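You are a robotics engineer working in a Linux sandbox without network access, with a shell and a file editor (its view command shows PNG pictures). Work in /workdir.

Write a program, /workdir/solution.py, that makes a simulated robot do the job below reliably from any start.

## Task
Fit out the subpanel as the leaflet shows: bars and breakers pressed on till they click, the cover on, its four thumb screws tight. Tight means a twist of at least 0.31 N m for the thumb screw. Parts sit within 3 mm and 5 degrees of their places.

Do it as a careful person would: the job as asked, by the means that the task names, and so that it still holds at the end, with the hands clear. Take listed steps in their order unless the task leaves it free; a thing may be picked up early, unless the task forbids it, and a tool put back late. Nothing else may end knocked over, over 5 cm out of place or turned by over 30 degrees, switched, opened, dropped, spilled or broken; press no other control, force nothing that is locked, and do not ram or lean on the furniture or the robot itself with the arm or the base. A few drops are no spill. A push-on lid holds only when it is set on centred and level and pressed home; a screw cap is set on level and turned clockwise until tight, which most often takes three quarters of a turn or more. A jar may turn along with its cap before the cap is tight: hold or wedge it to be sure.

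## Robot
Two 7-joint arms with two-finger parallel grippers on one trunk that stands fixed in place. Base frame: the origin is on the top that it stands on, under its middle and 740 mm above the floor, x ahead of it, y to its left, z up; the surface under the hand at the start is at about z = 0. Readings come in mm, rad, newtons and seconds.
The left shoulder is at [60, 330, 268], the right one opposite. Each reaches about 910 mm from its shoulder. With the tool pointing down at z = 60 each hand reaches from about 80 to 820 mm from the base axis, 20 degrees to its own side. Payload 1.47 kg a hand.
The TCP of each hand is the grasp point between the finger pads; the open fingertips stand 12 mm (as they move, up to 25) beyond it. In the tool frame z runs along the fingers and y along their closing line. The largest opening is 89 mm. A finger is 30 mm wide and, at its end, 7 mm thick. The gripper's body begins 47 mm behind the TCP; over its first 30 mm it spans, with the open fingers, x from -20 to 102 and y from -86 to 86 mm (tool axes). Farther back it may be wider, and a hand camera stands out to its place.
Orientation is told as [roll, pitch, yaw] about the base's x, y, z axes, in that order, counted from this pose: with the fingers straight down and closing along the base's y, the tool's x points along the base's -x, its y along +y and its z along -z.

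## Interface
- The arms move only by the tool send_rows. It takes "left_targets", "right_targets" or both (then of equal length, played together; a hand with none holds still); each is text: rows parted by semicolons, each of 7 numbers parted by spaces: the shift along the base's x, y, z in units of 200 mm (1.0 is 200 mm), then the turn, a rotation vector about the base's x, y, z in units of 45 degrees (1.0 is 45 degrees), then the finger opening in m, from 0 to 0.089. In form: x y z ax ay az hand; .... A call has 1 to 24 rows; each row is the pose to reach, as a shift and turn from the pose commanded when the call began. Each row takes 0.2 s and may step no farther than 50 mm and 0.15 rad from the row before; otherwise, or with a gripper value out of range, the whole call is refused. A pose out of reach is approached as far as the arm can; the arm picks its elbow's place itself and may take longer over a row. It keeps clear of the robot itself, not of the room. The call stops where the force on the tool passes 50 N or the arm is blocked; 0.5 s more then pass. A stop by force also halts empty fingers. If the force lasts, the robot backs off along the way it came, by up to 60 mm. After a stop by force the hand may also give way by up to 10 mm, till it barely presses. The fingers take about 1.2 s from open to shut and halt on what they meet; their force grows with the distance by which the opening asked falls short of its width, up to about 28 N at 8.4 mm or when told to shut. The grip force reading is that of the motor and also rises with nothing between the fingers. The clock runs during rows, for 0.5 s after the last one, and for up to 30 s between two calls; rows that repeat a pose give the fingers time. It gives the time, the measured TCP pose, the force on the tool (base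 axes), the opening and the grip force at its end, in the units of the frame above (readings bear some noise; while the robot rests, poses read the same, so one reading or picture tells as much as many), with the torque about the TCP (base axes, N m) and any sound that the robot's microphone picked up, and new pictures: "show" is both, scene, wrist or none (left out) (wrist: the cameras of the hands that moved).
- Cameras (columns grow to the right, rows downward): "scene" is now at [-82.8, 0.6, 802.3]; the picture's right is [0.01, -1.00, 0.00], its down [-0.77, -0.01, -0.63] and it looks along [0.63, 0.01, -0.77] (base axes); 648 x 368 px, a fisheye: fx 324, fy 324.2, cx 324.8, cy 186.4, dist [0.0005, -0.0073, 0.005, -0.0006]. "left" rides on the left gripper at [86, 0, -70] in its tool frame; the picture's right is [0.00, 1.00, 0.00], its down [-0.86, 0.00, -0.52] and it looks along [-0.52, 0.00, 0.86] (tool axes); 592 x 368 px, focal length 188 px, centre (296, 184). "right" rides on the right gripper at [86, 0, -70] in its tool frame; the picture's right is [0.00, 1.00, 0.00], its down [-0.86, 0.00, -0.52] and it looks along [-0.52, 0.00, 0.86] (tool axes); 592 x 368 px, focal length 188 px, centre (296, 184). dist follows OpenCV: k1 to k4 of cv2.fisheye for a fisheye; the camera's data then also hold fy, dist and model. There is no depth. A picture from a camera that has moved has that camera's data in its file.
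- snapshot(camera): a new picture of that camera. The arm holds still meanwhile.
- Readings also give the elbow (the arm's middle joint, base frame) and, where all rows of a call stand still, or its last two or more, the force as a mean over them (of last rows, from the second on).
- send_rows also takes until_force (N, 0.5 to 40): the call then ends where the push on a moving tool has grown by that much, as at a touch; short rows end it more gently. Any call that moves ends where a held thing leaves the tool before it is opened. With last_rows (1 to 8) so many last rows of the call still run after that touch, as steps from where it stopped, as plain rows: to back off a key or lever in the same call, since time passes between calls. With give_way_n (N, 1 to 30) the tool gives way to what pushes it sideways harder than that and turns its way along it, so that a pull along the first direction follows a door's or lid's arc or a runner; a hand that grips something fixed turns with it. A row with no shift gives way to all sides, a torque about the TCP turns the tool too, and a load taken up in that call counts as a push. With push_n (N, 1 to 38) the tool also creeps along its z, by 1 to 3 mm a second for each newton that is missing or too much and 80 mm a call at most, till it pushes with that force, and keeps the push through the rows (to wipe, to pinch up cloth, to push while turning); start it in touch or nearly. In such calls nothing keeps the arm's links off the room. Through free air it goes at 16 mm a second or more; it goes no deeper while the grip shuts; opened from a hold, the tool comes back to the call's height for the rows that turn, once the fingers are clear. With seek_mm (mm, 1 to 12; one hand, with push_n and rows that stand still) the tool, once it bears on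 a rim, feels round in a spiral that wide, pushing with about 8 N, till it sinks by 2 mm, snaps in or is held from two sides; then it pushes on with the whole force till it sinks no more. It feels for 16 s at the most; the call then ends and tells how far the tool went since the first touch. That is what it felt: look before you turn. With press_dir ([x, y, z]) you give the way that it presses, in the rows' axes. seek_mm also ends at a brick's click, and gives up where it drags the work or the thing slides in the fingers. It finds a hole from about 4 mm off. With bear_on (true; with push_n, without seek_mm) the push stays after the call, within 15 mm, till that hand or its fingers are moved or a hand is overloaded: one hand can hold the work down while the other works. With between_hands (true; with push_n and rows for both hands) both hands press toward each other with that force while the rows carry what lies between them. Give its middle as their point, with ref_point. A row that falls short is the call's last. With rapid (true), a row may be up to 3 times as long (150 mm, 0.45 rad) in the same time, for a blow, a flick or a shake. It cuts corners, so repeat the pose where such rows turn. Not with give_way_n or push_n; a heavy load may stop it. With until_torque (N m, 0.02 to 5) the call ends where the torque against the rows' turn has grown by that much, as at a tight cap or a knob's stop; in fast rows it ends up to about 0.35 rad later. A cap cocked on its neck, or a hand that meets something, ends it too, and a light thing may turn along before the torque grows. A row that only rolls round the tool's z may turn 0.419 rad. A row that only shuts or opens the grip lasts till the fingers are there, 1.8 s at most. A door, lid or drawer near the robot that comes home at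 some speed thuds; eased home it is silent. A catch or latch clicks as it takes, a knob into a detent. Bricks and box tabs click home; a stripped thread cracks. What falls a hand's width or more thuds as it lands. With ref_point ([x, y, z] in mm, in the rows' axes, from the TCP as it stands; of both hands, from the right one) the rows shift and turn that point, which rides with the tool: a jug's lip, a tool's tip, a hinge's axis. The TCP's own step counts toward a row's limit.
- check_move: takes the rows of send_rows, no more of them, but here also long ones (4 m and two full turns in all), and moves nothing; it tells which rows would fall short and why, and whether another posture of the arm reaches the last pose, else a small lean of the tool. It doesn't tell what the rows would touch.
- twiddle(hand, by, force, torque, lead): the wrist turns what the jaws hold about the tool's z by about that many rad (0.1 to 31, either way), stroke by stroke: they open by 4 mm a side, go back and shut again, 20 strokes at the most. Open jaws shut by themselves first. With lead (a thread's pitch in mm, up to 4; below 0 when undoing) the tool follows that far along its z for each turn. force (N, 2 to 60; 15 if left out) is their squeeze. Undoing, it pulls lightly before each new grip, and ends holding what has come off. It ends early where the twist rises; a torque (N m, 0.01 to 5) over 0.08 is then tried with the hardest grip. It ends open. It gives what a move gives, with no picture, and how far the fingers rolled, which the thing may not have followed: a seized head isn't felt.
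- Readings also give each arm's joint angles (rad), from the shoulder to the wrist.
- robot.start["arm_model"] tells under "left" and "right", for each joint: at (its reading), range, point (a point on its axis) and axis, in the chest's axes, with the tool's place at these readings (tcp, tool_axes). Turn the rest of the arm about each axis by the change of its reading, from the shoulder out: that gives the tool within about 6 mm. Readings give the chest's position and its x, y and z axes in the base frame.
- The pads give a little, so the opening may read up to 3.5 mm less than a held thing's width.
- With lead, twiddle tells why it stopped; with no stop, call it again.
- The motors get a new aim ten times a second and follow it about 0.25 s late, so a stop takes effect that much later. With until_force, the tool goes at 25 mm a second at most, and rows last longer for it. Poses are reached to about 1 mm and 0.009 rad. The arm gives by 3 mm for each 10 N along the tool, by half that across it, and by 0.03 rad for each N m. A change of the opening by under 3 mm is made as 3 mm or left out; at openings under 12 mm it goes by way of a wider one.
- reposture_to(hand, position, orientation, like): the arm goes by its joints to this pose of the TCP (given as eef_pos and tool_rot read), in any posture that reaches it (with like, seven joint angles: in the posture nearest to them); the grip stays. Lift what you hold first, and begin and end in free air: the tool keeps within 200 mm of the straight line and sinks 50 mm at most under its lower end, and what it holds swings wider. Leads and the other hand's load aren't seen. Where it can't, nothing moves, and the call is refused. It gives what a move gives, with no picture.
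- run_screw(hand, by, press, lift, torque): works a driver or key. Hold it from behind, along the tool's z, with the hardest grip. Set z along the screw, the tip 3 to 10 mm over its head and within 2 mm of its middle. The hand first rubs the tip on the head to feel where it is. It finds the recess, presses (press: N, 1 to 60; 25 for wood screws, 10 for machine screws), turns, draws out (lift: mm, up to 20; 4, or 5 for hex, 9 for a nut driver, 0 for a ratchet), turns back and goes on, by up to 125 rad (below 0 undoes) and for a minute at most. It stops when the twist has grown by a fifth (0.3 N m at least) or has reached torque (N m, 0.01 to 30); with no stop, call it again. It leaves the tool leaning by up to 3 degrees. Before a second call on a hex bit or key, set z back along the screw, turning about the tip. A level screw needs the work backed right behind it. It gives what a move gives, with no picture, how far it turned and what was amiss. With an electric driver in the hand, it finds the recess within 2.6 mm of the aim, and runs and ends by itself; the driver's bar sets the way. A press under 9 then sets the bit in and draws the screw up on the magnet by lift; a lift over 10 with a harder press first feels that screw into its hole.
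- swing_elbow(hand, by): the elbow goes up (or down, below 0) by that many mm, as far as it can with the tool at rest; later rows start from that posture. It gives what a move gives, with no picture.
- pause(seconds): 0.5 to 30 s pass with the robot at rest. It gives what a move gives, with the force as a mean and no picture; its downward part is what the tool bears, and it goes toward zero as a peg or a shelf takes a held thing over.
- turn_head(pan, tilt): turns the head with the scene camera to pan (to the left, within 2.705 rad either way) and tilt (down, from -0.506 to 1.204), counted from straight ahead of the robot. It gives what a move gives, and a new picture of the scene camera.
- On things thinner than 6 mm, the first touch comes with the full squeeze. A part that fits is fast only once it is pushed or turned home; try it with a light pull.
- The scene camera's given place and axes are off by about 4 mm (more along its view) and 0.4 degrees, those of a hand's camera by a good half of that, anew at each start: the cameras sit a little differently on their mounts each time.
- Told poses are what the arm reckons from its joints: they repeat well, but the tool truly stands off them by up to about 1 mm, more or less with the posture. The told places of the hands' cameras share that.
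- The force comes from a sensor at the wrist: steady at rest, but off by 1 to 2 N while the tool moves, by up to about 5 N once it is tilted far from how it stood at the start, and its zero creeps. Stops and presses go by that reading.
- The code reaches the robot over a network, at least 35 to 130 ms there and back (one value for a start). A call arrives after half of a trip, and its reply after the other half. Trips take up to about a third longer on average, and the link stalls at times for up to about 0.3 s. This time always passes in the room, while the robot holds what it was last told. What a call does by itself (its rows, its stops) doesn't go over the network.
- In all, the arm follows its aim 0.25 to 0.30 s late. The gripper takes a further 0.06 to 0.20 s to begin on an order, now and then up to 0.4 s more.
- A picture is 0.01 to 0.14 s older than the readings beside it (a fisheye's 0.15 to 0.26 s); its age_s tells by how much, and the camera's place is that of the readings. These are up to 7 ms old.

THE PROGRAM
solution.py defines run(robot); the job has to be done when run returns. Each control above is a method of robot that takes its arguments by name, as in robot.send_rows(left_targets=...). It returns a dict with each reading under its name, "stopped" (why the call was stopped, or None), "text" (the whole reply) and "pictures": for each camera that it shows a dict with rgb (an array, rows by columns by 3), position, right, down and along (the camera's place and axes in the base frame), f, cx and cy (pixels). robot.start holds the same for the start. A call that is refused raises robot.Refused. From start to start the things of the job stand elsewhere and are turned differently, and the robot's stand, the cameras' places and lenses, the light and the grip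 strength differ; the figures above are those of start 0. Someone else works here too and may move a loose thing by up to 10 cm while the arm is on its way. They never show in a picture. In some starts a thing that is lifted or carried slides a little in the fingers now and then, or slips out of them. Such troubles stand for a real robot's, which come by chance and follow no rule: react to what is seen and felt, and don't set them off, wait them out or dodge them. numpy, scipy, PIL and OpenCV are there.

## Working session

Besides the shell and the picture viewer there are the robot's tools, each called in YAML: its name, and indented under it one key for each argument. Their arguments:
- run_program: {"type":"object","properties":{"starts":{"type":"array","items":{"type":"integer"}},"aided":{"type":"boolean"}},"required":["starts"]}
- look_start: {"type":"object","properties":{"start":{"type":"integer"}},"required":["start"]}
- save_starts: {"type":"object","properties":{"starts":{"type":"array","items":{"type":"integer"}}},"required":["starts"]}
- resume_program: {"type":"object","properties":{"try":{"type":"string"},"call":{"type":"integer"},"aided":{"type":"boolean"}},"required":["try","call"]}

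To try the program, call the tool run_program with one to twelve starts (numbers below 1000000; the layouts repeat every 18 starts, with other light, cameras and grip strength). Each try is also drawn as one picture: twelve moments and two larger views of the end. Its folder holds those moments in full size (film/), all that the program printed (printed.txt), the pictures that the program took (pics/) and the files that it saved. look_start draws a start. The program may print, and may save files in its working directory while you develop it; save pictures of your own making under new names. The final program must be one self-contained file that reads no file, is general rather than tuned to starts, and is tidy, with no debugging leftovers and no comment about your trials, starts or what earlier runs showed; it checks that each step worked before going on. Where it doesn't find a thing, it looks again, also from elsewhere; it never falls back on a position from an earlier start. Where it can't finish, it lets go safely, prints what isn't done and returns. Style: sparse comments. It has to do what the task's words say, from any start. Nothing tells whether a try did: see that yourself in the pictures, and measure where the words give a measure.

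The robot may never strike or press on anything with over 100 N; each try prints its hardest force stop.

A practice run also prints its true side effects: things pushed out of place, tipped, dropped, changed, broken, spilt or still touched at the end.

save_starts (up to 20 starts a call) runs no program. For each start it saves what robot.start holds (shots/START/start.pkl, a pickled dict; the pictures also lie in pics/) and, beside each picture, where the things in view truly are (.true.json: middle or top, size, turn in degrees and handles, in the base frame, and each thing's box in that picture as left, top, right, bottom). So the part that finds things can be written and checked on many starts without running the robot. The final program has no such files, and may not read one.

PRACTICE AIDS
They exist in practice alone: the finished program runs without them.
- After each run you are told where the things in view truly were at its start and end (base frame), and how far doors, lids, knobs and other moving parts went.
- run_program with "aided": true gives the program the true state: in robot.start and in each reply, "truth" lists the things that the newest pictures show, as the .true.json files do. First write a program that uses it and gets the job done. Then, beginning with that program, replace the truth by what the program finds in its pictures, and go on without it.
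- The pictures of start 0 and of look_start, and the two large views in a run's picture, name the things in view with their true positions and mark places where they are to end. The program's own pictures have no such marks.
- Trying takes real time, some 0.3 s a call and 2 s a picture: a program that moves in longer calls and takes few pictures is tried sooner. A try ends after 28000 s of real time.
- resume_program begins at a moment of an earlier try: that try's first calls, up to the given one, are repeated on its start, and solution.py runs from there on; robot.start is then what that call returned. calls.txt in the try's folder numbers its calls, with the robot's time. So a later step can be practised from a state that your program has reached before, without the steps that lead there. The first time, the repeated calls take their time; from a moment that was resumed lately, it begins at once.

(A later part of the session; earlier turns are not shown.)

```bash
cd /workdir && cat src/h_job.py
```

```text
# ---------------------------------------------------------------- the job

class Entry(NamedTuple):
    """Heights above a part's place: where to look, where to start feeling, and where it may be let go."""
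    look: float
    feel: float
    free: float


BREAKER_ENTRY, BAR_ENTRY, SCREW_ENTRY, TABLE_ENTRY = Entry(68, 47, 5), Entry(32, 9, 3.8), Entry(19, 10, 2.2), Entry(30, 8, 4)
NUDGES = (0.9, -0.9, 1.8, -1.8, 0, 2.7, -2.7)
COUNTS = {"green": 1, "red": 3, "blue": 3, "white": 2, "screw": 4, "copper": 1, "silver": 1}
TWIST = 0.39
LOWEST_EYE = BOX_TOP + 55
LOOKOUTS = [(-130, -80), (-130, 80), (-130, 330)] + [(x, y) for x in (-30, 130) for y in (-520, -300, -80, 80, 330, 560)]


class Job:
    def __init__(self, robot):
        self.shared = shared = dict(robot.start, latched=0)
        self.left, self.right = self.hands = [Hand(robot, name, shared) for name in ("left", "right")]
        self.hand = self.left
        self.box = self.board = self.cover = None
        self.board_pushed = np.zeros(3)
        self.loose, self.fitted = [], []

    def known(self, but=None):
        things = [(BOX, self.box), (BOARD, self.board), (COVER, self.cover)]
        things += [(part.shape, part.pose) for part in self.fitted + self.loose if part is not but]
        return [(shape, T) for shape, T in things if T is not None]

    def missing(self, kind):
        return COUNTS[kind] - sum(part.kind == kind for part in self.fitted + self.loose)

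    def use(self, hand):
        for other in self.hands:
            if other is not hand:
                other.park()
        self.hand = hand
        return hand

    def upright_at(self, point, yaws, ease=0.92):
        """The hand and the upright pose that are best for work at a point; the hand in use is preferred."""
        choices = [(hand, pointing_down(point, yaw)) for hand in self.hands for yaw in yaws]

        def cost(choice):
            hand, T = choice
            strain = max(hand.strain(T), hand.strain(shift(z=hand.too_low(T)) @ T))
            return max(strain, ease) + 0.04 * (hand is not self.hand) + 0.003 * norm(rotvec(T @ inv(hand.pose)))
        return min(choices, key=cost)

    def view_from(self, hand, T):
        self.use(hand).travel(hand.within_reach(T), 89)
        return hand.look()

    # ------------------------------------------------------------ finding

    def prepare(self):
        self.right.unwind()
        self.left.unwind()
        for y in (60, -140, 260):
            overview = self.view_from(self.left, pointing_down((520, y, 330), 180))
            self.box = find_box(overview)
            if self.box is not None:
                break
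        else:
            raise Trouble("the box was not found")
        self.calibrate(self.right)
        self.calibrate(self.left)
        views = [overview]
        for y in (330, 200, 460):
            views.append(self.view_from(self.left, pointing_down((560, self.box[1, 3] + y, 330), 180)))
            self.board = find_board(views, self.known())
            if self.board is not None:
                self.survey()
                return
        raise Trouble("the board with the parts was not found")

    def calibrate(self, hand):
        """Finds a hand camera's errors from several pictures of the empty box."""
        views = []
        for yaw, x, y, z, lean in ((180, -30, 0, 200, 0), (180, 10, 0, 150, 20), (90, 0, 40, 200, 0), (90, 0, 0, 130, 0), (30, 30, 0, 200, 0)):
            T = frame(self.box[:3, 3]) @ pointing_down((x, y * hand.side, z), yaw * hand.side) @ spin(Y, -lean)
            views.append(self.view_from(hand, T))
        found = fit(BOX_MARKS, self.box, views, "xyc", (10, 8, 6, 4, 3), lens=hand.lens)
        found = fit(BOX, found.pose, views, "xyc", (3, 2, 1.5, 1.5), lens=hand.lens)
        if found.match < 0.5:
            raise Trouble(f"the {hand.name} camera does not make out the box")
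        self.box = found.pose
        balance(views, self.box)

    def survey(self, keep=None):
        """Looks the board over and lists the loose parts anew."""
        places = ((-60, 0, 200, 180), (80, 130, 190, 180), (80, -110, 190, 180), (110, -60, 190, 90))
        views = [self.view_from(self.left, frame(self.board[:3, 3]) @ pointing_down(place[:3], place[3])) for place in places]
        self.loose = [part for part in self.loose if part is keep or self.in_box(part.middle)]
        levels = Relief(self.known()).levels
        for kind in COUNTS:
            if kind == "screw":
                board = find_board(views[:3], [thing for thing in self.known() if thing[0] is not BOARD])
                self.board = self.board if board is None else board
            count = self.missing(kind)
            if count > 0:
                self.loose += [Part(kind, f.pose, kind in COLOURS and f.match > 0.55 and f.pose[2, 2] > 0.999)
                               for f in find_parts(kind, count, views, self.known(), levels, self.board[:3, 3])]

    def in_box(self, point, margin=0.0):
        return bool((abs(apply(inv(self.box), point)[:2]) < BOX_HALF + margin).all())

    def on_board(self, point):
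        return point[2] > BOARD_TOP - 1 and bool((abs(apply(inv(self.board), point)[:2]) < BOARD_HALF + 25).all())

    def track_box(self, view, wide=False, more=()):
        """Follows the box, with all that is in it, to where a picture shows it."""
        if view.eye[2] < LOWEST_EYE:
            return True
        shape, start = (BOX, self.box) if self.cover is None else (COVER, self.cover)
        others = [(part.shape, part.pose) for part in self.fitted + list(more)]
        places = itertools.product((-75, 0, 75), (-75, 0, 75), range(-16, 17, 2)) if wide else [(0, 0, 0)]
        guesses = [start @ shift(x, y) @ spin(Z, yaw) for x, y, yaw in places]
        seen = fit(shape, start, [view], "xyc", (3, 2, 1.5, 1.5), others)
        if seen.match < 0.6:
            seen = max(seen, best_fit(shape, guesses, [view], 38 if wide else 6, "xyc", others=others), key=lambda f: f.match)
        if seen.match < 0.4:
            return False
        moved = seen.pose @ inv(start)
        for part in self.fitted + [part for part in self.loose if self.in_box(part.middle) and part not in more]:
            part.pose = moved @ part.pose
        self.box, self.cover = moved @ self.box, None if self.cover is None else seen.pose
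        return True

    def refind_box(self):
        for y in (0, 60, -60):
            hand, T = self.upright_at(self.box[:3, 3] + (-20, y, 240), [180])
            if self.track_box(self.view_from(hand, T), wide=True):
                return
        raise Trouble("the box is not where it was")

    def close_views(self, point, known):
        """Pictures of a point, one after the other, from different sides on which nothing hides it."""
        hand, _ = self.upright_at(point + 60 * Z, [180])
        rim = point + np.array([(0, 0, 0), (10, 0, 0), (-10, 0, 0), (0, 10, 0), (0, -10, 0)])
        yaws = np.arange(0, 360, 30)
        poses = [hand.within_reach(pointing_down((*point[:2], max(point[2] + 75, 130)), yaw)) for yaw in yaws]
        costs = np.zeros(len(yaws))
        for k, T in enumerate(poses):
            eye = apply(T, (86, 0, -70))
            hidden = sum(shape.hides(apply(inv(P), eye), apply(inv(P), rim), -0.5).sum() for shape, P in nearby(known, point))
            costs[k] = hidden + norm((T[:3, 3] - point)[:2]) / 40 + 50 * (hand.strain(T) > 1) + 0.1 * norm(rotvec(T @ inv(hand.pose)))
        for _ in range(4):
            k = costs.argmin()
            yield self.view_from(hand, poses[k])
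            costs += np.interp(abs(wrap(yaws - yaws[k])), [0, 30, 60, 90, 120, 150], [20, 8, 4, 0, 0, 1])

    def inspect(self, kind, point, guess=None):
        """Looks closely for a part at or near a point; one that shows only at a distance is looked at again."""
        known = self.known()
        levels = Relief(known).levels
        for _ in range(2):
            shots, views = self.close_views(point, known), []
            for _ in range(2):
                views += itertools.islice(shots, 2)
                found = find_parts(kind, 1, views, known, levels, point, guess, self.in_box(point, 40))
                if found and found[0].match > 0.6:
                    break
            else:
                found += find_tumbled(kind, views, known, point) if kind in COLOURS else []
            if not found:
                return None
            part = Part(kind, max(found, key=lambda f: f.match).pose)
            if norm((part.middle - point)[:2]) < 35:
                break
            point, guess = part.middle, part.pose
        self.loose.append(part)
        return part

    def hunt(self, kind, point):
        """Searches the table and the box for a part, beginning near a point."""
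        tried = []
        lookouts = [self.box[:3, 3] + (x, y, 210) for x, y in LOOKOUTS]
        for lookout in sorted(lookouts, key=lambda lookout: norm(lookout - point)):
            view = self.view_from(*self.upright_at(lookout, [180]))
            marks = sorted(seeds(kind, view, self.known(), self.in_box(lookout, 50)), key=lambda seed: -seed[0])
            fresh = (mark for _, mark, _ in marks if all(norm((mark - other)[:2]) > 45 for other in tried))
            for mark in itertools.islice(fresh, 2):
                tried.append(mark)
                with suppress(Trouble):
                    found = self.inspect(kind, mark)
                    if found:
                        return found
        return None

    def refind(self, part):
        """Looks for a part where it was last thought to be; if it is not there, things around it may have moved too."""
        self.loose.remove(part)
        found = self.inspect(part.kind, part.middle, part.pose)
        if found and norm(found.middle - part.middle) < 12:
            found.failed, found.doubted = part.failed, part.doubted
        elif not found or self.on_board(found.middle):
            self.survey(keep=found)
            self.loose = [other for other in self.loose if other.sure or other.kind != part.kind or norm(other.middle - part.middle) > 8]
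        return found or (self.hunt(part.kind, part.middle) if self.missing(part.kind) else None)

    def locate(self, kind, goal, part):
        """A loose part of this kind whose pose is known well, if possible the one last handled."""
        for _ in range(4):
            if part not in self.loose:
                parts = [part for part in self.loose if part.kind == kind]
                part = min(parts, key=lambda p: norm(p.middle - goal[:3, 3]) + 50 * p.turns_needed, default=None)
            if part is None:
                self.survey()
                part = self.hunt(kind, self.board[:3, 3]) if all(other.kind != kind for other in self.loose) else None
            elif not part.sure:
                part = self.refind(part)
            if part:
                return part
        return None

    # ------------------------------------------------------------ moving parts

    def free_holes(self):
        holes = [self.box @ shift(x, y, SCREW_REST) for x, y in SCREW_HOLES]
        return [T for T in holes if not any(part.is_at(T) for part in self.fitted + self.loose)]

    def resting_places(self, part, turns, relief, hand):
        """Poses on open ground near the board or the box where a part may be set down for this hand, with their costs."""
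        grid = np.vstack([self.board[:3, 3] + [(x, y, 0) for x in range(-100, 141, 20) for y in range(-100, 241, 20)],
                          self.box[:3, 3] + [(150, y, 0) for y in range(-80, 161, 20)]])
        room = relief.room(grid) - (25 if part.kind == "screw" else 52)
        strain = hand.strain(np.array([pointing_down(point + 140 * Z, 180) for point in grid]))
        stretch = (np.linalg.norm((grid - hand.shoulder)[:, :2], axis=1) - 430).clip(0) / 10 * (turns > 0)
        costs = 0.1 * (60 - room).clip(0) + 3 * (-room).clip(0) + np.linalg.norm(grid - part.middle, axis=1) / 100 + stretch
        costs[(room < (0 if part.kind == "screw" else -24)) | (strain > 0.98)] = np.inf
        targets, extras = [], []
        for _ in range(5):
            point, cost = grid[costs.argmin()], costs.min()
            costs[np.linalg.norm(grid - point, axis=1) < 70] = np.inf
            level = float(relief.height[relief.cells(point)])
            for rest, yaw in itertools.product(part.rests(turns) if cost < np.inf else [], range(0, 360, 15)):
                T = resting(part.shape, spin(Z, yaw) @ rest)
                T = frame((point - part.shape.middle(T)) * [1, 1, 0] + level * Z) @ T
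                if relief.room(apply(T, part.shape.skin[0])).min() > 4:
                    targets.append(T)
                    extras.append(cost)
        if turns == 1 and targets:
            nexts = np.array([[axes(part.shape.middle(T) + 8 * Z, side * np.cross(T[:3, 2], Z), -Z - 1.2 * T[:3, 2]) @ shift(z=-22)
                               for T in targets] for side in (1, -1)])
            later = [effort(hand, poses, 90) + 50 * (relief.margins_kept(poses, body_points(40)) < 4) for poses in nexts]
            extras += np.min(later, 0).clip(0, 60) - 15
        return targets, extras

    def plan(self, part, goal):
        """A move straight to the goal or, failing that, to where the part can be taken better."""
        others = self.known(but=part)
        here = Relief(others)
        yaws = range(0, 360, 15) if part.kind == "screw" else (0, 180) if part.kind in BAR_PLACES else (0,)
        finisher = min(self.hands, key=lambda hand: norm(hand.shoulder - goal[:3, 3]))
        options = []
        if part.kind not in COLOURS or angle(part.pose[:3, 2], Z) < 12:
            options.append((0, [goal @ spin(Z, yaw) for yaw in yaws], 0, here))
        if part.kind in COLOURS and options:
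            # Between two neighbours the fingers cannot follow a breaker all the way: it slides down the last bit.
            options.append((12, [goal], 0, Relief([(shape, T if shape is BOX else shift(z=-MOST_DROP) @ T) for shape, T in others])))
        if part.kind == "screw" and not (part.turns_needed == 0 and self.in_box(part.middle)):
            holes = [T for T in self.free_holes() if finisher.strain(T @ pointing_down((0, 0, 100), 180)) < 1]
            options.append((8, [T @ spin(Z, yaw) for T in holes for yaw in yaws], 0, here))
        for turns, hand in itertools.product(range(part.turns_needed + 1), self.hands):
            taker = finisher if turns == part.turns_needed == 0 and not part.failed else self.left
            cost = 60 + 30 * turns + 80 * (turns == part.turns_needed) + 60 * (hand is not taker)
            options.append((cost, *self.resting_places(part, turns, here, hand), here))
        best = None
        for (cost, targets, extras, relief), hand in itertools.product(options, self.hands):
            extras = np.add(extras, cost + 4 * (hand is not self.hand))
            best = plan_move(hand, part, np.array(targets), extras, here, relief, best.cost if best else np.inf) or best
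< truncated lines 277-341 >
... on the part."""
        for _ in range(3):
            view = hand.look()
            held = in_hand(part.kind, grasp, view)
            hand.hold(part.shape, held)
            part.pose = hand.pose @ inv(held)
            if not self.track_box(view, more=[part]):
                raise Trouble("the box does not show where it was")
            target = self.box @ place
            if part.kind == "screw" and view.eye[2] > LOWEST_EYE:
                hole = fit(COVER_HOLE, target, [view], "xy", (3, 2, 1.5), [(part.shape, part.pose)])
                target = hole.pose if hole.match > 0.45 and norm((hole.pose - target)[:3, 3]) < 2.5 else target
            T = shift(z=height) @ target @ held
            near = norm(rotvec(T @ inv(hand.pose))) < 0.05 and norm((T[:3, 3] - hand.at)[:2]) < 4
            hand.swing(T)
            if near:
                break
        return target, held

    def feel_in(self, hand, T, entry, stop=-2.0):
        """Lowers a held part till the tool is `stop` above T, feeling for the way in where it catches."""
        def arrived():
            hand.ease_to(T[2, 3] + stop, 1.4 if entry is BREAKER_ENTRY else 1.0)
            return hand.at[2] - T[2, 3] < max(entry.free, stop + 1.5)
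        if hand.ease_to(T[2, 3] + entry.feel, 4, 5):
            return False
        if arrived():
            return True
        if entry is BREAKER_ENTRY:
            for nudge in NUDGES:
                aside = (T[:3, 3] + nudge * self.box[:3, 1] - hand.at) * [1, 1, 0]
                hand.rows([2 * Z, 2 * Z + aside])
                if arrived():
                    return True
        elif entry is not TABLE_ENTRY:
            for _ in range(2):
                hand.seek()
                if hand.at[2] - T[2, 3] < entry.free:
                    return True
        return False

    def put(self, part, move, grasp):
        """Sets a held part down at the move's target."""
        hand, target, in_box = move.hand, move.target, self.in_box(move.target[:3, 3])
        entry = SCREW_ENTRY if part.kind == "screw" else BAR_ENTRY if part.kind in BAR_PLACES else BREAKER_ENTRY
        entry, place, held, stop = entry if in_box else TABLE_ENTRY, inv(self.box) @ target, grasp, -2.0
        hand.travel(shift(z=entry.look) @ target @ grasp)
        for first in (True, False):
            if in_box:
                target, held = self.aim(part, hand, place, grasp, entry.look)
            else:
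                held = in_hand(part.kind, grasp, hand.look(), may_turn=first)
                hand.swing(shift(z=entry.look) @ target @ held)
            T = target @ held
            if entry is BREAKER_ENTRY:
                stop = clearance(Relief([(other.shape, other.pose) for other in self.fitted]), T, move)
            seated = self.feel_in(hand, T, entry, stop)
            if seated or not hand.draw_out():
                hand.release(move.release)
                part.pose, part.sure, part.failed, part.doubted = target, in_box and seated, [], False
                return
            hand.ease_to(T[2, 3] + entry.look, 3, 8)
        raise Trouble("it does not go into its place")

    def carry(self, part, move):
        """Takes a part to the move's target or, failing that, back to where it was."""
        part.sure, hand = False, move.hand
        grasp = self.pick(part, move)
        origin = part.pose
        try:
            hand.lift()
            try:
                self.put(part, move, grasp)
                # A bar that was turned over on the way is looked at again: it would fit its posts upside down too.
                part.sure &= part.kind not in BAR_PLACES or origin[2, 2] > 0.7
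            except Slipped:
                raise
            except Trouble:
                part.pose = origin
                hand.travel(shift(z=20) @ origin @ grasp)
                in_hole = part.kind == "screw" and part.turns_needed == 0
                self.feel_in(hand, origin @ grasp, SCREW_ENTRY if in_hole else TABLE_ENTRY)
                hand.release(move.opening)
                raise
        except Slipped:
            part.pose, part.failed = hand.pose @ inv(grasp), []
            below = Relief(self.known(but=part)).levels(part.middle)[0]
            part.pose = shift(z=below - apply(part.pose, part.shape.points)[:, 2].min()) @ part.pose
            for other in self.loose:
                other.sure &= norm(other.middle - part.middle) > 110
            raise

    def bring_nearer(self, part, goal):
        move = self.plan(part, goal)
        cost = move.cost if move else np.inf
        if cost > AWKWARD and not part.is_at(goal) and self.push_free(part, goal, cost):
            return
        if move:
            self.carry(part, move)
        elif not part.is_at(goal):
            raise Trouble("there is no room to grasp it")

    def let_go(self):
        """Sets down what a hand holds, opens it a little and lifts it clear."""
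        hand = self.hand
        if len(hand.load):
            with suppress(Slipped):
                hand.ease_to(hand.at[2] - apply(hand.pose, hand.load)[:, 2].min(), 2)
        if hand.asked < 3 < hand.opening:
            hand.release(hand.opening + 6)
        hand.rise()

    # ------------------------------------------------------------ fastening

    def press_on(self, part):
        """Presses a bar, or a breaker beside its toggle, with shut fingertips."""
        spot, turn = ((0, 0, BAR_TOP), 90) if part.kind in BAR_PLACES else ((-19, 0, BREAKER_TOP), 0)
        yaw = heading(self.box[:3, 0]) + turn
        self.hand.rise()
        hand, T = self.upright_at(apply(part.pose, spot) + tip_reach(0) * Z, (yaw, yaw + 180))
        self.use(hand).travel(shift(z=16) @ T, 0)
        sits = hand.ease_to(T[2, 3] - 4, 1.2) and hand.at[2] < T[2, 3] + 5
        if sits:
            hand.press(T[2, 3] - 5)
        hand.slide((0, 0, 30))
        if not sits:
            raise Trouble("it does not sit in its place")

    def press_home(self, *more):
        """Presses the nearest bars and breakers till each of them has been heard to latch; one may spring up again."""
        parts = [part for part in self.fitted + list(more) if part.kind != "screw"]
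        centre = more[0].middle if more else self.hand.at
        for part in sorted(parts, key=lambda part: norm(part.middle - centre)):
            if self.shared["latched"] < len(parts) and (self.cover is None or part.kind in COLOURS):
                self.press_on(part)
        if self.shared["latched"] < len(parts):
            raise Trouble("it did not click")

    def tighten(self, part):
        """Turns a screw that stands in its hole down till it is tight; after an early stop, its knob must be seen down."""
        self.hand.rise()
        point = apply(part.pose, (0, 0, 16.5 + tip_reach(25)))
        hand = min(self.hands, key=lambda hand: norm(hand.shoulder - point))
        T = pointing_down(point, heading(point - hand.shoulder) + 270)
        self.use(hand).travel(shift(z=30) @ T, 37)
        seen = fit(part.shape, part.pose, [hand.look()], "xy", (3, 2, 1.5, 1.5))
        pose = seen.pose if seen.match > 0.45 and norm((seen.pose - part.pose)[:3, 3]) < 2.5 else part.pose
        T = frame((pose - part.pose)[:3, 3]) @ T
        for sunk in (0, 1.2, 2.4, 2.4, 2.4):
            hand.travel(shift(z=35) @ T)
            if hand.ease_to(T[2, 3] - sunk) and hand.at[2] > T[2, 3] + 2:
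                raise Trouble("the fingers met something")
            stopped = hand.move("twiddle", hand=hand.name, by=3 * np.pi - 0.02, force=15, torque=TWIST, lead=0.8)
            hand.grip(37)
            hand.rise(12)
            if stopped:
                break
        self.refind_box()
        if "torque asked for" not in (stopped or "") or (sunk < 2 and not self.has_come_down(part)):
            raise Trouble("it does not turn down tight")

    def has_come_down(self, screw):
        views = list(itertools.islice(self.close_views(screw.middle, self.known(but=screw)), 2))
        return fit(screw.shape, shift(z=-1.5) @ screw.pose, views, "xyz", (4, 3, 2, 1.5, 1.5)).pose[2, 3] < SCREW_REST - 1.5

    def install(self, kind, place):
        """Brings a part of this kind to a place in the box and fastens it there."""
        part, misfit = None, False
        for _ in range(16):
            try:
                part = self.locate(kind, self.box @ place, part)
                if part is None:
                    break
                if misfit or not part.is_at(self.box @ place):
                    misfit = False
                    self.bring_nearer(part, self.box @ place)
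                if part.sure and part.is_at(self.box @ place):
                    part.pose, part.sure, misfit = self.box @ place, False, True
                    self.tighten(part) if kind == "screw" else self.press_home(part)
                    self.loose.remove(part)
                    self.fitted.append(part)
                    return
            except Trouble as why:
                print(f"{kind}: {why}; trying again")
                if part:
                    part.sure = False
                self.let_go()
                if self.in_box(self.hand.at, 30) or "box" in str(why):
                    self.refind_box()
        raise Trouble("it could not be fitted" if part else "it was not found")

    # ------------------------------------------------------------ the cover

    def locate_cover(self, guess):
        """The cover's pose, from a search and then from two pictures right above it."""
        known = [thing for thing in self.known() if thing[0] is BOX]
        places = [self.box[:3, 3] + (x, y, 0) for x, y in ((0, -370), (0, -200), (0, -520), (0, 0))]
        for place in places if guess is None else [guess[:3, 3]] + places:
            views = [self.view_from(self.right, pointing_down((place[0] - 20, place[1], 300), 180))]
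            on_box = self.in_box(place, 60)
            cover = find_cover(views, [] if on_box else known, 65 if on_box else 20, [] if guess is None else [guess])
            if cover is not None:
                views.append(self.view_from(self.right, pointing_down(cover[:3, 3] + (0, 20, 190), -90)))
                seen = fit(COVER, cover, views, "xyzabc", (6, 4, 3, 2, 1.5))
                if seen.match > 0.45:
                    return seen.pose
        return None

    def cover_in_hand(self, grasp):
        """The tool's pose on the held cover, which may have sagged about the line between the pads."""
        def merit(seen):
            return seen.match - 0.015 * norm(apply(seen.pose @ grasp, pivot) - pivot)

        pivot = 15 * Z
        for least in (0.6, 0.55, 0.45):
            view = self.right.look()
            views = [view.within(view.tool)]
            sagged = [about(inv(grasp), pivot, spin(Y, sag)) for sag in range(-8, 49, 4)]
            rough = max((fit(COVER, T, views, "xyzabc", (8, 6, 4, 3, 2, 1.5)) for T in sagged), key=merit)
            seen = max((fit(COVER, rough.pose @ shift(y=y), views, "xyzabc", (5, 3, 2, 1.5)) for y in range(-16, 17, 4)), key=merit)
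            if seen.match > least:
                self.right.hold(COVER, inv(seen.pose))
                return inv(seen.pose)
        raise Trouble("it does not show in the hand")

    def pick_cover(self, cover, seat):
        """Takes the cover where a handle bends down, so that it cannot swing about the handle."""
        hand = self.right
        grasps = np.array([pointing_down((a * HANDLE[0], b * 46, COVER_THICK + 1 + tip_reach(10)), -90 * b) for a in (1, -1) for b in (1, -1)])
        grasp = grasps[(effort(hand, cover @ grasps, 100) + effort(hand, seat @ grasps, 60)).argmin()]
        hand.travel(shift(z=50) @ cover @ grasp, 36)
        seen = fit(COVER, cover, [hand.look()], "xyc", (5, 4, 3, 2, 1.5))
        if seen.match < 0.45:
            raise Trouble("it is not where it was")
        T = seen.pose @ grasp
        hand.swing(shift(z=45) @ T)
        if hand.ease_to(T[2, 3]) and hand.at[2] > T[2, 3] + 3:
            raise Trouble("the fingers met something")
        hand.grip(0)
        if not 6 < hand.opening < 14:
            raise Trouble("the handle is not between the fingers")
        hand.hold(COVER, grasp)
        hand.lift()
        return self.cover_in_hand(grasp)

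    def put_cover(self, grasp, place):
        """Carries the cover high enough for it to sag on the way, levels it and lowers it round the breakers."""
        hand = self.right
        hand.slide((0, 0, max(0, 290 - hand.at[2])), 8)
        hand.swing(shift(z=150) @ self.box @ place @ grasp)
        for n, nudge in enumerate(((0, 0), (0, 0), (0, 1.2), (0, -1.2), (1, 0), (-1, 0))):
            for height in (110, 60, 34, 26)[2 * bool(n):]:
                grasp = self.cover_in_hand(grasp)
                T = shift(*nudge) @ self.box @ place @ grasp
                hand.swing(shift(z=height) @ T)
            hand.ease_to(T[2, 3] - 3, 1.0)
            if hand.at[2] - T[2, 3] < 4:
                hand.release(30)
                return
            hand.ease_to(T[2, 3] + 34, 2, 8)
        raise Trouble("it does not go round the breakers")

    def install_cover(self):
        cover = None
        self.track_box(self.view_from(self.right, pointing_down(self.box[:3, 3] + (0, 20, 190), -90)))
        for _ in range(8):
            try:
                cover = self.locate_cover(cover)
                if cover is None:
                    break
                place = shift(z=BOX_TOP) @ spin(Z, 180 * (angle(self.box[:3, 0], cover[:3, 0]) > 90))
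                seat = self.box @ place
                if abs(apply(cover, COVER.points) - apply(seat, COVER.points)).max() < 6:
                    self.cover = seat
                    return
                self.put_cover(self.pick_cover(cover, seat), place)
                cover = seat
            except Trouble as why:
                print(f"cover: {why}; trying again")
                self.let_go()
        raise Trouble("it could not be put on" if cover is not None else "it was not found")


def run(robot):
    job = Job(robot)
    steps = [("finding the box and the parts", job.prepare)]
    steps += [(f"{metal} bar", partial(job.install, metal, shift(*at, BAR_SEAT))) for metal, at in BAR_PLACES.items()]
    steps += [(f"{colour} breaker in slot {int(slot)}", partial(job.install, colour, shift(0, (slot - 5.5) * SLOT_PITCH, BREAKER_SEAT)))
              for colour, slot in BREAKER_STEPS]
    steps += [("cover", job.install_cover)]
    steps += [(f"thumb screw {n}", partial(job.install, "screw", shift(*at, SCREW_REST))) for n, at in enumerate(SCREW_HOLES, 1)]
    steps += [("all breakers latched", job.press_home)]
    try:
        while steps:
            steps[0][1]()
            print("done:", steps.pop(0)[0])
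    except Exception as why:
        print(f"{steps[0][0]}: {why}")
        print("not done:", ", ".join(name for name, _ in steps))
    with suppress(Trouble):
        job.let_go()
        job.hand.park()
```

```bash
cd /workdir && sed -n 275,345p src/h_job.py
```

```text
            extras = np.add(extras, cost + 4 * (hand is not self.hand))
            best = plan_move(hand, part, np.array(targets), extras, here, relief, best.cost if best else np.inf) or best
        return best

    def push_free(self, part, goal, limit):
        """Slides a hemmed-in part, or the board beside it, if that makes a move cheaper than `limit`; tells whether it did."""
        def displace(parts, way):
            for other in parts:
                other.pose = frame(way) @ other.pose
            self.board = self.board if part in parts else frame(way) @ self.board

        hand, others = min(self.hands, key=lambda hand: norm(hand.shoulder - part.middle)), self.known(but=part)
        riders = [other for other in self.loose if other is not part and self.on_board(other.middle)]
        aboard = [self.board] + [other.pose for other in riders]
        fixed = Relief([thing for thing in self.known() if all(thing[1] is not T for T in aboard)])
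        around, beside = Relief(others), Relief([thing for thing in self.known() if thing[0] is not BOARD])
        options = [(*push, [part]) for push in itertools.islice(pushes(hand, part.shape, part.pose, (30, 50, 80, 120), 1, around, around), 8)]
        options += [(cost + 30, T, way, riders) for cost, T, way in pushes(hand, BOARD, self.board, (20,), 8, fixed, beside)
                    if norm(self.board_pushed + way) < 42]
        best = None
        for cost, T, way, parts in options:
            displace(parts, way)
            move = self.plan(part, goal)
            displace(parts, -way)
            if move and move.cost + cost / 2 < limit:
                limit, best = move.cost + cost / 2, (T, way, parts)
        if best is None:
            return False
        T, way, parts = best
        self.use(hand).travel(shift(z=40) @ T, 0)
        if hand.ease_to(T[2, 3]):
            raise Trouble("the fingers met something")
        displace(parts, way)
        part.sure = False
        hand.slide(way + (5 if part in parts else 12) * unit(way), 2.5, until_force=8 if part in parts else 28)
        hand.slide(-3 * unit(way))
        if part not in parts:
            self.board_pushed += way
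            self.survey(keep=part)
        return True

    def pick(self, part, move):
        """Takes a part up and tells the tool's pose on it."""
        hand = self.use(move.hand)
        hand.travel(shift(z=45) @ part.pose @ move.grasp, move.opening)
        views, others = [hand.look()], nearby(self.known(but=part), part.middle)
        dofs = "xy" if part.kind == "screw" else "xyc"
        seen = best_fit(part.shape, [part.pose], views, 4, dofs, (3, 2, 1.5, 1.5), others)
        if seen.match > 0.35 and norm(part.shape.middle(seen.pose) - part.middle) < 4.5:
            part.pose = seen.pose
        elif not part.doubted and len(views[0].outline(part.shape, part.pose, others)[0]) > 20:
            part.doubted = True
            raise Trouble("it is not where it was")
        T = part.pose @ move.grasp
        part.failed.append(T)
        hand.swing(shift(z=42) @ T)
        if hand.ease_to(T[2, 3]) and hand.at[2] > T[2, 3] + 2:
            raise Trouble("the fingers met something")
        hand.grip(0)
        if abs(hand.opening - move.width) > 2.5:
            raise Trouble(f"the fingers closed to {hand.opening} mm, not {move.width}")
        grasp = inv(part.pose) @ T @ frame((inv(T) @ hand.pose)[:3, 3] * [1, 0, 1])
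        hand.hold(part.shape, grasp)
        return grasp

    def aim(self, part, hand, place, grasp, height):
        """Brings a held part right over a place in the box by sight; tells that place and the tool's pose on the part."""
        for _ in range(3):
            view = hand.look()
            held = in_hand(part.kind, grasp, view)
            hand.hold(part.shape, held)
```

```bash
cd /workdir && cat src/g_find.py
```

```text
# ---------------------------------------------------------------- finding things

USUAL_LIGHT = 88


def chroma(rgb):
    rgb = rgb + 8
    return np.log(rgb[..., 0] / rgb[..., 1]), np.log(rgb[..., 2] / rgb[..., 1]), rgb.mean(-1)


def tone(rgb, name):
    """How well colours fit a material, from 0 to 1."""
    red, blue, light = chroma(rgb)
    plain = ramp(red, -0.09, -0.02) * ramp(red, 0.35, 0.25) * ramp(blue, -0.24, -0.14) * ramp(blue, 0.25, 0.15)
    return {"plain": lambda: plain,
            "grey": lambda: plain * ramp(light, 80, 120) * ramp(red - blue, 0.27, 0.18),
            "white": lambda: plain * ramp(light, 130, 180) * ramp(red - blue, 0.2, 0.1),
            "black": lambda: np.maximum(plain * ramp(light, 135, 90), ramp(light, 45, 30)),
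            "wood": lambda: ramp(red, -0.04, 0.02) * ramp(red, 0.35, 0.25) * ramp(red - blue, 0.16, 0.26) * ramp(light, 60, 90),
            "mat": lambda: ramp(red, 0.0, -0.06) * ramp(blue, 0.0, -0.08),
            "red": lambda: ramp(red, 0.3, 0.6) * ramp(blue, -0.4, -0.28),
            "green": lambda: ramp(red, -0.22, -0.45) * ramp(blue, 0, -0.15),
            "blue": lambda: ramp(blue, 0.15, 0.35),
            "copper": lambda: ramp(red - blue, 0.2, 0.6)}[name]().astype(np.float32)


def shade(shape, T, views, solid, name):
    """How well one solid of a shape shows that material."""
    hull = apply(T, shape.hulls[solid])
    if len(shape.hulls) == 1:
        # A bar's sides mirror what it lies on, so only its upper face tells.
        hull = hull[np.argsort(hull @ (T[:3, :3] @ np.round(T[2, :3] / abs(T[2, :3]).max() * 0.5001)))[4:]]
    points = np.vstack([hull.mean(0) + k * (hull - hull.mean(0)) for k in (0.25, 0.5, 0.75)])
    values = np.concatenate([tone(view.colours(points), name)[view.shows(points)] for view in views])
    return float(values.mean()) if len(values) else 0.0


class Plan:
    """A picture laid flat on one level, with the things already known blanked out."""

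    def __init__(self, view, level, step, known=(), in_box=False):
        self.step = step
        half = int(1.3 * (view.eye[2] - level) / step)
        grid = np.arange(-half, half + 1) * step
        self.points = np.dstack([*np.meshgrid(grid + view.eye[0], grid + view.eye[1]), np.full((len(grid),) * 2, level)])
        free = view.beside(known, in_box)
        self.shown = view.shows(self.points).astype(np.float32)
        self.open = (view.at(free, view.project(self.points)) > 0) & (self.points[..., 0] > 320) & (self.points[..., 0] < 790)
        self.rgb = view.colours(self.points).astype(np.float32)

    def tones(self, *names):
        return np.dstack([tone(self.rgb, name) * self.shown for name in names])

    def mean(self, image, size):
        return cv2.blur(image, tuple(int(v / self.step / 2) * 2 + 1 for v in size), borderType=cv2.BORDER_CONSTANT)

    def ring(self, image, inner, outer):
        a, b = np.prod(inner), np.prod(outer)
        return (self.mean(image, outer) * b - self.mean(image, inner) * a) / (b - a)

    def peaks(self, layers, measure, yaws, apart, least, most):
        """The best places and yaws for `measure`, which rates a pattern lying along x at each place."""
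        n = len(layers)
        best, turned = np.zeros((n, n), np.float32), np.zeros((n, n))
        for yaw in yaws:
            turn = cv2.getRotationMatrix2D(((n - 1) / 2,) * 2, float(yaw), 1)
            score = measure(*cv2.split(cv2.warpAffine(layers, turn, (n, n))))
            score = cv2.warpAffine(score, turn, (n, n), flags=cv2.INTER_LINEAR | cv2.WARP_INVERSE_MAP)
            turned[score > best] = yaw
            best = np.maximum(best, score)
        best *= self.open
        found = []
        while len(found) < most and best.max() > least:
            row, column = np.unravel_index(best.argmax(), best.shape)
            found.append((float(best[row, column]), self.points[row, column], turned[row, column]))
            cv2.circle(best, (int(column), int(row)), int(apart / self.step), 0, -1)
        return found


def best_fit(shape, guesses, views, span, dofs, reaches=(4, 3, 2, 1.5, 1.5), others=(), keep=3, hold=0.05):
    rough = sorted((align(shape, T, views, span, others) for T in guesses), key=lambda f: -f.evidence)
    fine = [fit(shape, f.pose, views, dofs, reaches, others, hold=hold) for f in rough[:keep]]
    return max(fine, key=lambda f: f.evidence, default=Fit(np.eye(4), 0.0, 0.0))


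def balance(views, box):
    """Sets a camera's gains so that its pictures of the box are of middling brightness and the box's posts are grey."""
    posts = apply(box, [(x + a, y + b, BOX_TOP) for x, y in SCREW_HOLES for a in (-8, 8) for b in (-8, 8)])
    colours = np.vstack([view.at(view.img, view.project(posts[view.shows(posts)])) for view in views])
    grey = np.median(colours[colours.max(1) <= max(245, np.quantile(colours.max(1), 0.2))], 0)
    views[0].gain[:] = grey.mean() / grey * USUAL_LIGHT / np.mean([view.img.mean() for view in views])


def find_box(view):
    """Looks for the dark slot block in its grey tray; the box's x points away from the copper stabs."""
    plan = Plan(view, 15, 3)
    red, blue, light = chroma(plan.rgb)
    layers = np.dstack([ramp(light, 100, 60), ramp(np.hypot(red, blue), 0.35, 0.2)]) * plan.shown[..., None]

    def measure(dark, dull):
        return plan.mean(dark, (70, 250)) - plan.ring(dark, (95, 275), (170, 300)) + plan.mean(dull, (190, 320)) - 1
    marks = plan.peaks(layers.astype(np.float32), measure, range(0, 180, 4), 100, 0.05, 3)
    guesses = [frame(at * [1, 1, 0]) @ spin(Z, yaw + more) for _, at, yaw in marks for more in range(-8, 9, 2)]
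    found = best_fit(BOX, guesses, [view], 36, "xyc")
    if found.match < 0.5:
        return None
    stabs = np.array([(x, (n - 4.5) * SLOT_PITCH + y, 18) for n in range(10) for x in (-29, -25, -21) for y in (-2, 0, 2)])
    return max((found.pose, found.pose @ spin(Z, 180)), key=lambda T: tone(view.colours(apply(T, stabs)), "copper").sum())


def find_cover(views, known, level=20, guesses=()):
    guesses = list(guesses)
    for view in views:
        plan = Plan(view, level, 3, known)

        def measure(grey):
            return (plan.ring(grey, (60, 270), (190, 320)) - 0.5 * plan.mean(grey, (36, 240))
                    - plan.ring(grey, (215, 345), (250, 380)))
        guesses += [frame(at) @ spin(Z, yaw) for _, at, yaw in plan.peaks(plan.tones("grey"), measure, range(0, 180, 3), 40, 0.2, 2)]
    found = best_fit(COVER, guesses, views, 15, "xyzabc", (10, 8, 6, 4, 3, 2, 1.5), known)
    return found.pose if found.match > 0.5 else None


def find_board(views, known):
    """The board, with its x toward the row of screw holes."""
    guesses = []
    for view in views:
        plan = Plan(view, BOARD_TOP, 3)
        layers = plan.tones("wood", "black")
        glare = ramp(plan.rgb[..., 0] / view.gain[0], 240, 250) * ramp(plan.rgb[..., 1] / view.gain[1], 200, 220)
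        layers[..., 0] = np.maximum(layers[..., 0], glare * plan.shown)

        def measure(wood, black):
            return plan.mean(wood + 0.7 * black, 2 * BOARD_HALF) - plan.ring(wood, 2 * BOARD_HALF + 8, 2 * BOARD_HALF + 45)
        for _, at, yaw in plan.peaks(layers, measure, range(-45, 46, 3), 20, 0.3, 3):
            guesses.append(frame(at * [1, 1, 0]) @ spin(Z, yaw))
    found = best_fit(BOARD, guesses, views, 20, "xyc", (8, 6, 4, 3, 2, 1.5), known)
    return found.pose if found.match > 0.28 else None


def seeds(kind, view, known, in_box=False):
    """Places in a picture where a part of this kind may be: (score, point on the line of sight, yaw)."""
    grounds = [BOARD] + [COVER] * in_box + [BOX] * (in_box and kind not in BAR_PLACES)
    known = [(shape, T) for shape, T in known if shape not in grounds]
    if kind == "screw":
        plan = Plan(view, 22, 2, known, in_box)

        def measure(black, plain):
            # In deep shadow everything is black, but the mat keeps its tint.
            return sum(plan.mean(knob, (16, 16)) - 0.8 * plan.ring(knob, (36, 36), (50, 50)) for knob in (black / 2, black * plain / 2))
        return plan.peaks(plan.tones("black", "plain"), measure, [0], 22, 0.2, 8)
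    if kind in BAR_PLACES:
        plan = Plan(view, 22, 2, known, in_box)
        vivid = 2 * plan.rgb - plan.rgb.mean(2, keepdims=True)
        metal = (1 - plan.tones("mat", "wood").max(2)) * ramp(plan.rgb.mean(2), 35, 60)

        def measure(*layers):
            image, metal, free = np.dstack(layers[:3]), layers[3], cv2.erode(layers[4], np.ones((3, 3)))
            gx, gy = (np.linalg.norm(cv2.Sobel(image, -1, *order), axis=2) for order in ((1, 0), (0, 1)))
            side = cv2.dilate(plan.mean(ramp(gy - 1.5 * gx, 15, 120) * free, (80, 2)), np.ones((3, 1)))
            end = cv2.dilate(plan.mean(ramp(gx - gy, 15, 120) * free, (2, 10)), np.ones((1, 9)))
            sides = np.minimum(np.roll(side, 4, 0), np.roll(side, -4, 0))
            ends = np.roll(end, 22, 1) + np.roll(end, -22, 1)
            return sides * (0.3 + 0.35 * ends) * (0.2 + 0.8 * plan.mean(metal * free, (84, 10)))
        layers = np.dstack([vivid, metal, plan.open]).astype(np.float32)
        return plan.peaks(layers, measure, range(0, 180, 4), 25, 0.08, 4)
    plan = Plan(view, 68, 2, known, in_box)
    wide = 2 * SHAPES[kind].hulls[2][:, 1].max()

    def measure(colour, black):
        return (plan.mean(colour, (44, wide)) - plan.ring(colour, (56, wide + 12), (76, wide + 32))
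                + 0.3 * plan.ring(black, (46, wide), (72, wide)) * (plan.mean(colour, (44, wide)) > 0.2))

    def bulk(colour, black):
        return 0.3 * plan.mean((black + colour) * plan.open, (40, 40)) * ramp(plan.mean(black * plan.open, (40, 40)), 0.1, 0.3)
    layers = plan.tones(kind, "black")
    return plan.peaks(layers, measure, range(0, 180, 15), 30, 0.25, 5) + plan.peaks(layers, bulk, [0], 50, 0.18, 0 if in_box else 1)


def rests_at(kind, view, point, yaw, levels, usual):
    """Resting poses of a part that would show at this point of a picture: the usual ones, or all of them."""
    shape, ray, level = SHAPES[kind], point - view.eye, np.eye(4)
    around = [spin(Z, yaw + a) for a in range(0, 360, 15)]
    if kind in BAR_PLACES:
        along = spin(Z, yaw)[:3, 0]
        poses = [shift(z=z) @ axes((0, 0, 0), along, Z) for z in levels]
        for rise in (-0.6, -0.4, -0.2, 0.2, 0.4, 0.6):
            y = unit(along + rise * ray / ray[2])
            poses.append(resting(shape, axes((0, 0, 0), y, Z - y * y[2])))
        if not usual:
            poses = [shift(z=z) @ resting(shape, a @ spin(X, 90)) for a in around[:6] for z in levels]
    elif kind == "screw":
        turns = [level, spin(Y, 180)] + [a @ spin(Y, tilt) for a in around[::3] for tilt in (56, 90)]
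        poses = [shift(z=z) @ resting(shape, turn) for turn in turns for z in levels]
        poses += [shift(z=z - SHANK) for z in levels if z > SHANK]
    else:
        rests = [level] if usual else [spin(X, 90), spin(X, -90), spin(Y, 90), spin(Y, -90)]
        poses = [shift(z=z) @ resting(shape, a @ rest) for a in around for rest in rests for z in levels]
    middle = shape.hulls[2 if kind in COLOURS else 0].mean(0)
    return [frame(view.eye + ray * (apply(T, middle)[2] - view.eye[2]) / ray[2] - apply(T, middle)) @ T for T in poses]


def squared_up(kind, T, levels):
    """The pose stood square on the nearest level, where it nearly is so."""
    shape = SHAPES[kind]
    k = abs(T[2, :3]).argmax()
    up = T[:3, k] * np.sign(T[2, k])
    if angle(up, Z) > (22 if kind in BAR_PLACES else 10) or (kind == "screw" and k != 2):
        return None
    T = about(T, shape.middle(T), frame(turn=unit(np.cross(up, Z)) * angle(up, Z) * DEG))
    sunk = [0, SHANK, BOX_TOP + COVER_THICK - SCREW_REST] if kind == "screw" and T[2, 2] > 0 else [0]
    gaps = np.subtract.outer(levels, sunk).ravel() - apply(T, shape.points)[:, 2].min()
    gap = gaps[abs(gaps).argmin()]
    return shift(z=gap) @ T if abs(gap) < 3 else None


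def ribbing(T, views):
    """How strongly a bar's row of screw heads shows where this pose would have it."""
    y, best = np.arange(-31.5, 31.5, 0.75), 0.0
    for view, z in itertools.product(views, (12.2, 13.4)):
        line = np.column_stack([0 * y, y, 0 * y + z])
        seen = view.shows(apply(T, line)) & ~BARE_BAR.hides(apply(inv(T), view.eye), line)
        if seen.mean() > 0.7:
            light = np.sqrt(view.colours(apply(T, line[seen])))
            best = max(best, abs(np.exp(2j * np.pi * y[seen] / 9) @ (light - light.mean(0))).mean() / seen.sum())
    return best


def settle_bar(poses, views, others, levels, guess):
    """The best of these poses after fitting. A bar's top is where its screw heads show; if they do not, it faces down."""
    shape = SHAPES["silver"]
    rough = best_fit(BARE_BAR, poses, views, 16, "xyzcu", others=others, keep=4).pose
    rolls = [rough @ about(np.eye(4), shape.centre, spin(Y, roll)) for roll in (0, 90, 180, 270)]
    fits = [fit(shape, T, views, "xyzabc", (2, 2, 1.5, 1.5), others) for T in rolls]
    ribs = np.array([ribbing(f.pose, views) for f in fits])
    stood = guess is not None and abs(guess[2, 1]) > 0.9
    likely = [0.07 * (angle(T[:3, 2], guess[:3, 2]) < 45) if stood else 0.15 * (T[2, 2] < -0.7) for T in rolls]
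    found = fits[(ribs + likely).argmax()]
    match = found.match + 0.05 if ribs.max() > 0.3 else min(found.match, 0.57)
    square = squared_up("silver", found.pose, levels)
    if square is not None:
        square = fit(shape, square, views, "xyc", (2, 2, 1.5, 1.5), others)
        found = square if square.match > found.match - 0.22 else found
    return found._replace(match=match)


def settle(kind, poses, views, others, levels, guess):
    """The best of these poses after fitting; the part is taken to tilt only where the pictures insist."""
    if kind in BAR_PLACES:
        return settle_bar(poses, views, others, levels, guess)
    shape, screw = SHAPES[kind], kind == "screw"
    if screw and guess is not None and guess[2, 2] > 0.99 and guess[2, 3] > BOX_TOP - SHANK:
        standing = fit(shape, guess, views, "xyz", (4, 3, 2, 1.5, 1.5), others)
        if standing.match > 0.5 and norm((standing.pose - guess)[:3, 3]) < 5:
            return standing
    found = best_fit(shape, poses, views, 9 if screw else 16, "xyzc", others=others, keep=5, hold=(0.05, 0.05, 6 if screw else 1, 0.05))
    if found.match < 0.3:
        return found
    tilted = fit(shape, found.pose, views, "xyzabc", (3, 2, 1.5, 1.5), others)
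    found = tilted if tilted.match > found.match + (0.06 if screw else 0.02) else found
    square = squared_up(kind, found.pose, levels)
    if square is None:
        return found
    square = fit(shape, square, views, "xyc", (2, 2, 1.5, 1.5), others)
    return square if square.match > found.match - 0.1 else found


def plausible(kind, found, views, others):
    shape = SHAPES[kind]
    points = apply(found.pose, shape.points)
    core = apply(found.pose, shape.hulls[0].mean(0) + 0.6 * (shape.hulls[0] - shape.hulls[0].mean(0)))
    if not -5 < points[:, 2].min() < 90 or any(other.holds(apply(inv(T), core), -1).mean() > 0.2 for other, T in others):
        return False
    if kind in BAR_PLACES:
        copper, wood, mat = (shade(shape, found.pose, views, 0, name) for name in ("copper", "wood", "mat"))
        return wood + mat < 0.65 and (copper > 0.35) == (kind == "copper")
    if kind == "screw":
        return shade(shape, found.pose, views, 0, "black") > 0.5
    face_down = found.pose[2, 2] < -0.3 and found.match > 0.48
    return (face_down or shade(shape, found.pose, views, 2, kind) > 0.12) and shade(shape, found.pose, views, 1, "black") > 0.25


def nearby(known, point):
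    return [(shape, T) for shape, T in known if norm((T[:3, 3] - point)[:2]) < 100 + abs(shape.points).max()]


def find_parts(kind, count, views, known, levels_at, around, guess=None, in_box=False):
    """Up to `count` fits of loose parts of this kind around a point; `guess` is a pose to try first."""
    shape, found = SHAPES[kind], []
    marks = [(*seed, view) for view in views for seed in seeds(kind, view, known, in_box) if norm(seed[1] - around) < 350]
    marks = sorted(marks, key=lambda mark: -mark[0])[:6 + 4 * count]
    if guess is not None:
        marks.insert(0, (np.inf, apply(guess, shape.hulls[2 if kind in COLOURS else 0].mean(0)), heading(guess[:3, 1]), views[0]))
    for usual, (score, point, yaw, view) in itertools.product((True, False)[:1 + (kind != "screw")], marks):
        sure = [f.pose for f in found if f.match > 0.58]
        if len(sure) >= count:
            break
        if any(shape.hides(apply(inv(T), view.eye), apply(inv(T), [2 * point - view.eye]), 4)[0] for T in sure):
            continue
        near = sorted((v for v in views if v.shows(point)), key=lambda v: norm(v.eye - point))[:3 if count > 1 else 4]
        others, levels = nearby(known, point), levels_at(point)
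        poses = rests_at(kind, view, point, yaw, levels, usual) + [guess] * (score == np.inf)
        best = settle(kind, poses, near, others, levels, guess) if near else Fit(np.eye(4), 0.0, 0.0)
        expected = guess is not None and norm(shape.middle(best.pose) - shape.middle(guess)) < 6
        if kind == "screw":
            best = best._replace(match=min(best.match, 1.15 * best.match * best.count / (best.count + 30)))
        if best.match > (0.38 if expected or kind == "screw" else 0.5) and plausible(kind, best, near, others):
            rivals = [f for f in found if norm(shape.middle(f.pose) - shape.middle(best.pose)) < 22]
            if all(f.match < best.match for f in rivals):
                found = [f for f in found if all(f is not rival for rival in rivals)] + [best]
    return sorted(found, key=lambda f: -f.match)[:count]


class Signs:
    """What in a picture speaks for or against a breaker of some colour, given the things already known."""

    def __init__(self, view, colour, known, relief):
        self.view, self.shape = view, SHAPES[colour]
        slope = view.on_level(np.dstack(np.meshgrid(*map(np.arange, view.size[::-1]))), 0) - view.eye
        self.ground = np.zeros(view.size, np.float32)
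        for z in np.arange(2, 96, 2):
            self.ground[relief.height[relief.cells(view.eye + slope * (1 - z / view.eye[2]))] >= z] = z
        self.ground[view.free == 0] = np.inf
        weight = np.where(view.beside([thing for thing in known if thing[0] is not BOARD], True), 1, 0.1)
        tones = [2 * tone(view.img * view.gain, name) - 1 for name in ("black", colour)]
        self.tones = np.array([np.minimum(tones[0], weight / 2), 3 * np.minimum(tones[1], weight)])
        self.bank = np.array([cv2.dilate(layer.astype(np.int16), np.ones((3, 3))) for layer in view.bank[16:24]]) / 127

    def lookup(self, points):
        pixels = self.view.project(points)
        u, v = ((pixels[..., k] + 0.5).astype(int).clip(0, self.view.size[1 - k] - 1) for k in (0, 1))
        return pixels, u, v, points[..., 2] > self.ground[v, u] - 2

    def rate(self, poses, edges):
        """How well the colours fit each pose and, with that weight, the edges."""
        eye = unit(np.einsum("ni,nij->nj", self.view.eye - poses[:, :3, 3], poses[:, :3, :3]) - self.shape.centre)
        points, normals, coloured = self.shape.skin
        _, u, v, shown = self.lookup(apply_all(poses, points))
        score = 4 * (self.tones[coloured, v, u] * shown * (eye @ normals.T).clip(0)).mean(1)
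        if edges:
            rows = self.shape.rows[::2]
            one, other = eye @ rows[:, 6:9].T, eye @ rows[:, 9:12].T
            pixels, u, v, shown = self.lookup(apply_all(poses, rows[:, :3]))
            along = self.view.project(apply_all(poses, rows[:, :3] + rows[:, 3:6])) - pixels
            layer = np.round(np.arctan2(-along[..., 0], along[..., 1]) * 8 / np.pi).astype(int) % 8
            shown &= (one * other < 0) | ((one > 0) & (other > 0) & (rows[:, 15] > 0))
            score += 2.5 * edges * ((self.bank[layer, v, u] - 0.15) * shown).mean(1)
        return score


def find_tumbled(colour, views, known, point):
    """A breaker in any attitude near a point: random poses are laid on the known things, and the best ones refined."""
    shape, relief, chance = SHAPES[colour], Relief(known), np.random.default_rng(0)
    signs = [Signs(view, colour, known, relief) for view in views]

    def placed(turns, middles):
        poses = np.tile(np.eye(4), (len(middles), 1, 1))
        poses[:, :3, :3], poses[:, :3, 3] = turns, middles - turns @ shape.centre
        return poses

    def sunk(poses):
        points = apply_all(poses, shape.skin[0][::3])
        return relief.height[relief.cells(points)] - points[..., 2]

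    def rate(poses, edges):
        depth = sunk(poses)
        return np.mean([s.rate(poses, edges) for s in signs], 0) - 2 * (depth > 2).mean(1) + 0.01 * (depth.max(1) + 4).clip(None, 0)

    def best(poses, scores, count):
        """The best poses, but only a few that are alike."""
        order = np.argsort(-scores)[:4 * count]
        marks = apply_all(poses[order], shape.centre + 30 * np.eye(3)).reshape(len(order), -1)
        alike = np.tril(cdist(marks, marks) < 30, -1).sum(1)
        return poses[order[np.argsort(0.03 * alike.clip(0, 20) - scores[order])[:count]]]

    poses = placed(Rotation.from_quat(chance.normal(size=(24000, 4))).as_matrix(), point + chance.uniform(-80, 80, (24000, 3)))
    poses[:, 2, 3] += np.quantile(sunk(poses), 0.96, 1)
    scores = np.concatenate([rate(some, 0) for some in np.split(poses, 12)])
    for keep, step in zip((600, 400, 300, 200, 150, 100, 80, 60, 50, 40), (9, 7, 6, 5, 4, 3, 2.5, 2, 1.5, 1)):
        brood = 3000 // keep
        parents = np.repeat(best(poses, scores, keep), brood, 0)
        steps = chance.normal(0, step, (len(parents), 6))
        steps[::brood] = 0
        turns = Rotation.from_rotvec(steps[:, 3:] / 35).as_matrix() @ parents[:, :3, :3]
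        poses = placed(turns, apply_all(parents, shape.centre[None])[:, 0] + 0.7 * steps[:, :3])
        scores = rate(poses, ramp(step, 8, 4))
        fittest = brood * np.arange(keep) + scores.reshape(keep, brood).argmax(1)
        poses, scores = poses[fittest], scores[fittest]
    others = nearby(known, point)
    fits = [fit(shape, T @ spin(Z, flip), views, "xyzabc", (4, 3, 2, 1.5, 1.5), others) for T in best(poses, scores, 14) for flip in (0, 180)]
    merits = 0.5 * rate(np.array([f.pose for f in fits]), 0) + [f.match for f in fits]
    found = fits[merits.argmax()]
    return [found] if merits.max() > 0.48 and plausible(colour, found, views, others) else []


def in_hand(kind, grasp, view, may_turn=True):
    """The tool's pose on a held part, as the picture shows it; the part can only slide down or turn between the pads."""
    line = view.tool[:3, 1]
    room = axes(apply(view.tool, (tip_reach(view.opening) - 4) * Z), line, line * line[2] - Z)
    shape, views, start = SHAPES[kind], [view.within(room)], inv(room) @ view.tool @ inv(grasp)
    dofs, turns = ("xz", [0]) if kind == "screw" or not may_turn else ("xzb", [0, -10, 10])

    def merit(slide, turn):
        T = shift(z=slide) @ spin(Y, turn) @ start
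        seen = fit(shape, T, views, dofs, (3, 2, 1.5, 1.5), hold=[8, 1 if slide else 8, 4][:len(dofs)])
        aside, down = (seen.pose @ inv(start))[[0, 2], 3]
        return seen.match - 0.02 * aside ** 2 - 0.02 * min(abs(down), 3) - 0.08 * bool(turn), seen.pose
    best, pose = max((merit(slide, turn) for slide, turn in itertools.product((0, 3, 5, 7), turns)), key=lambda pair: pair[0])
    return inv(room @ pose) @ view.tool if best > 0.3 else grasp
```

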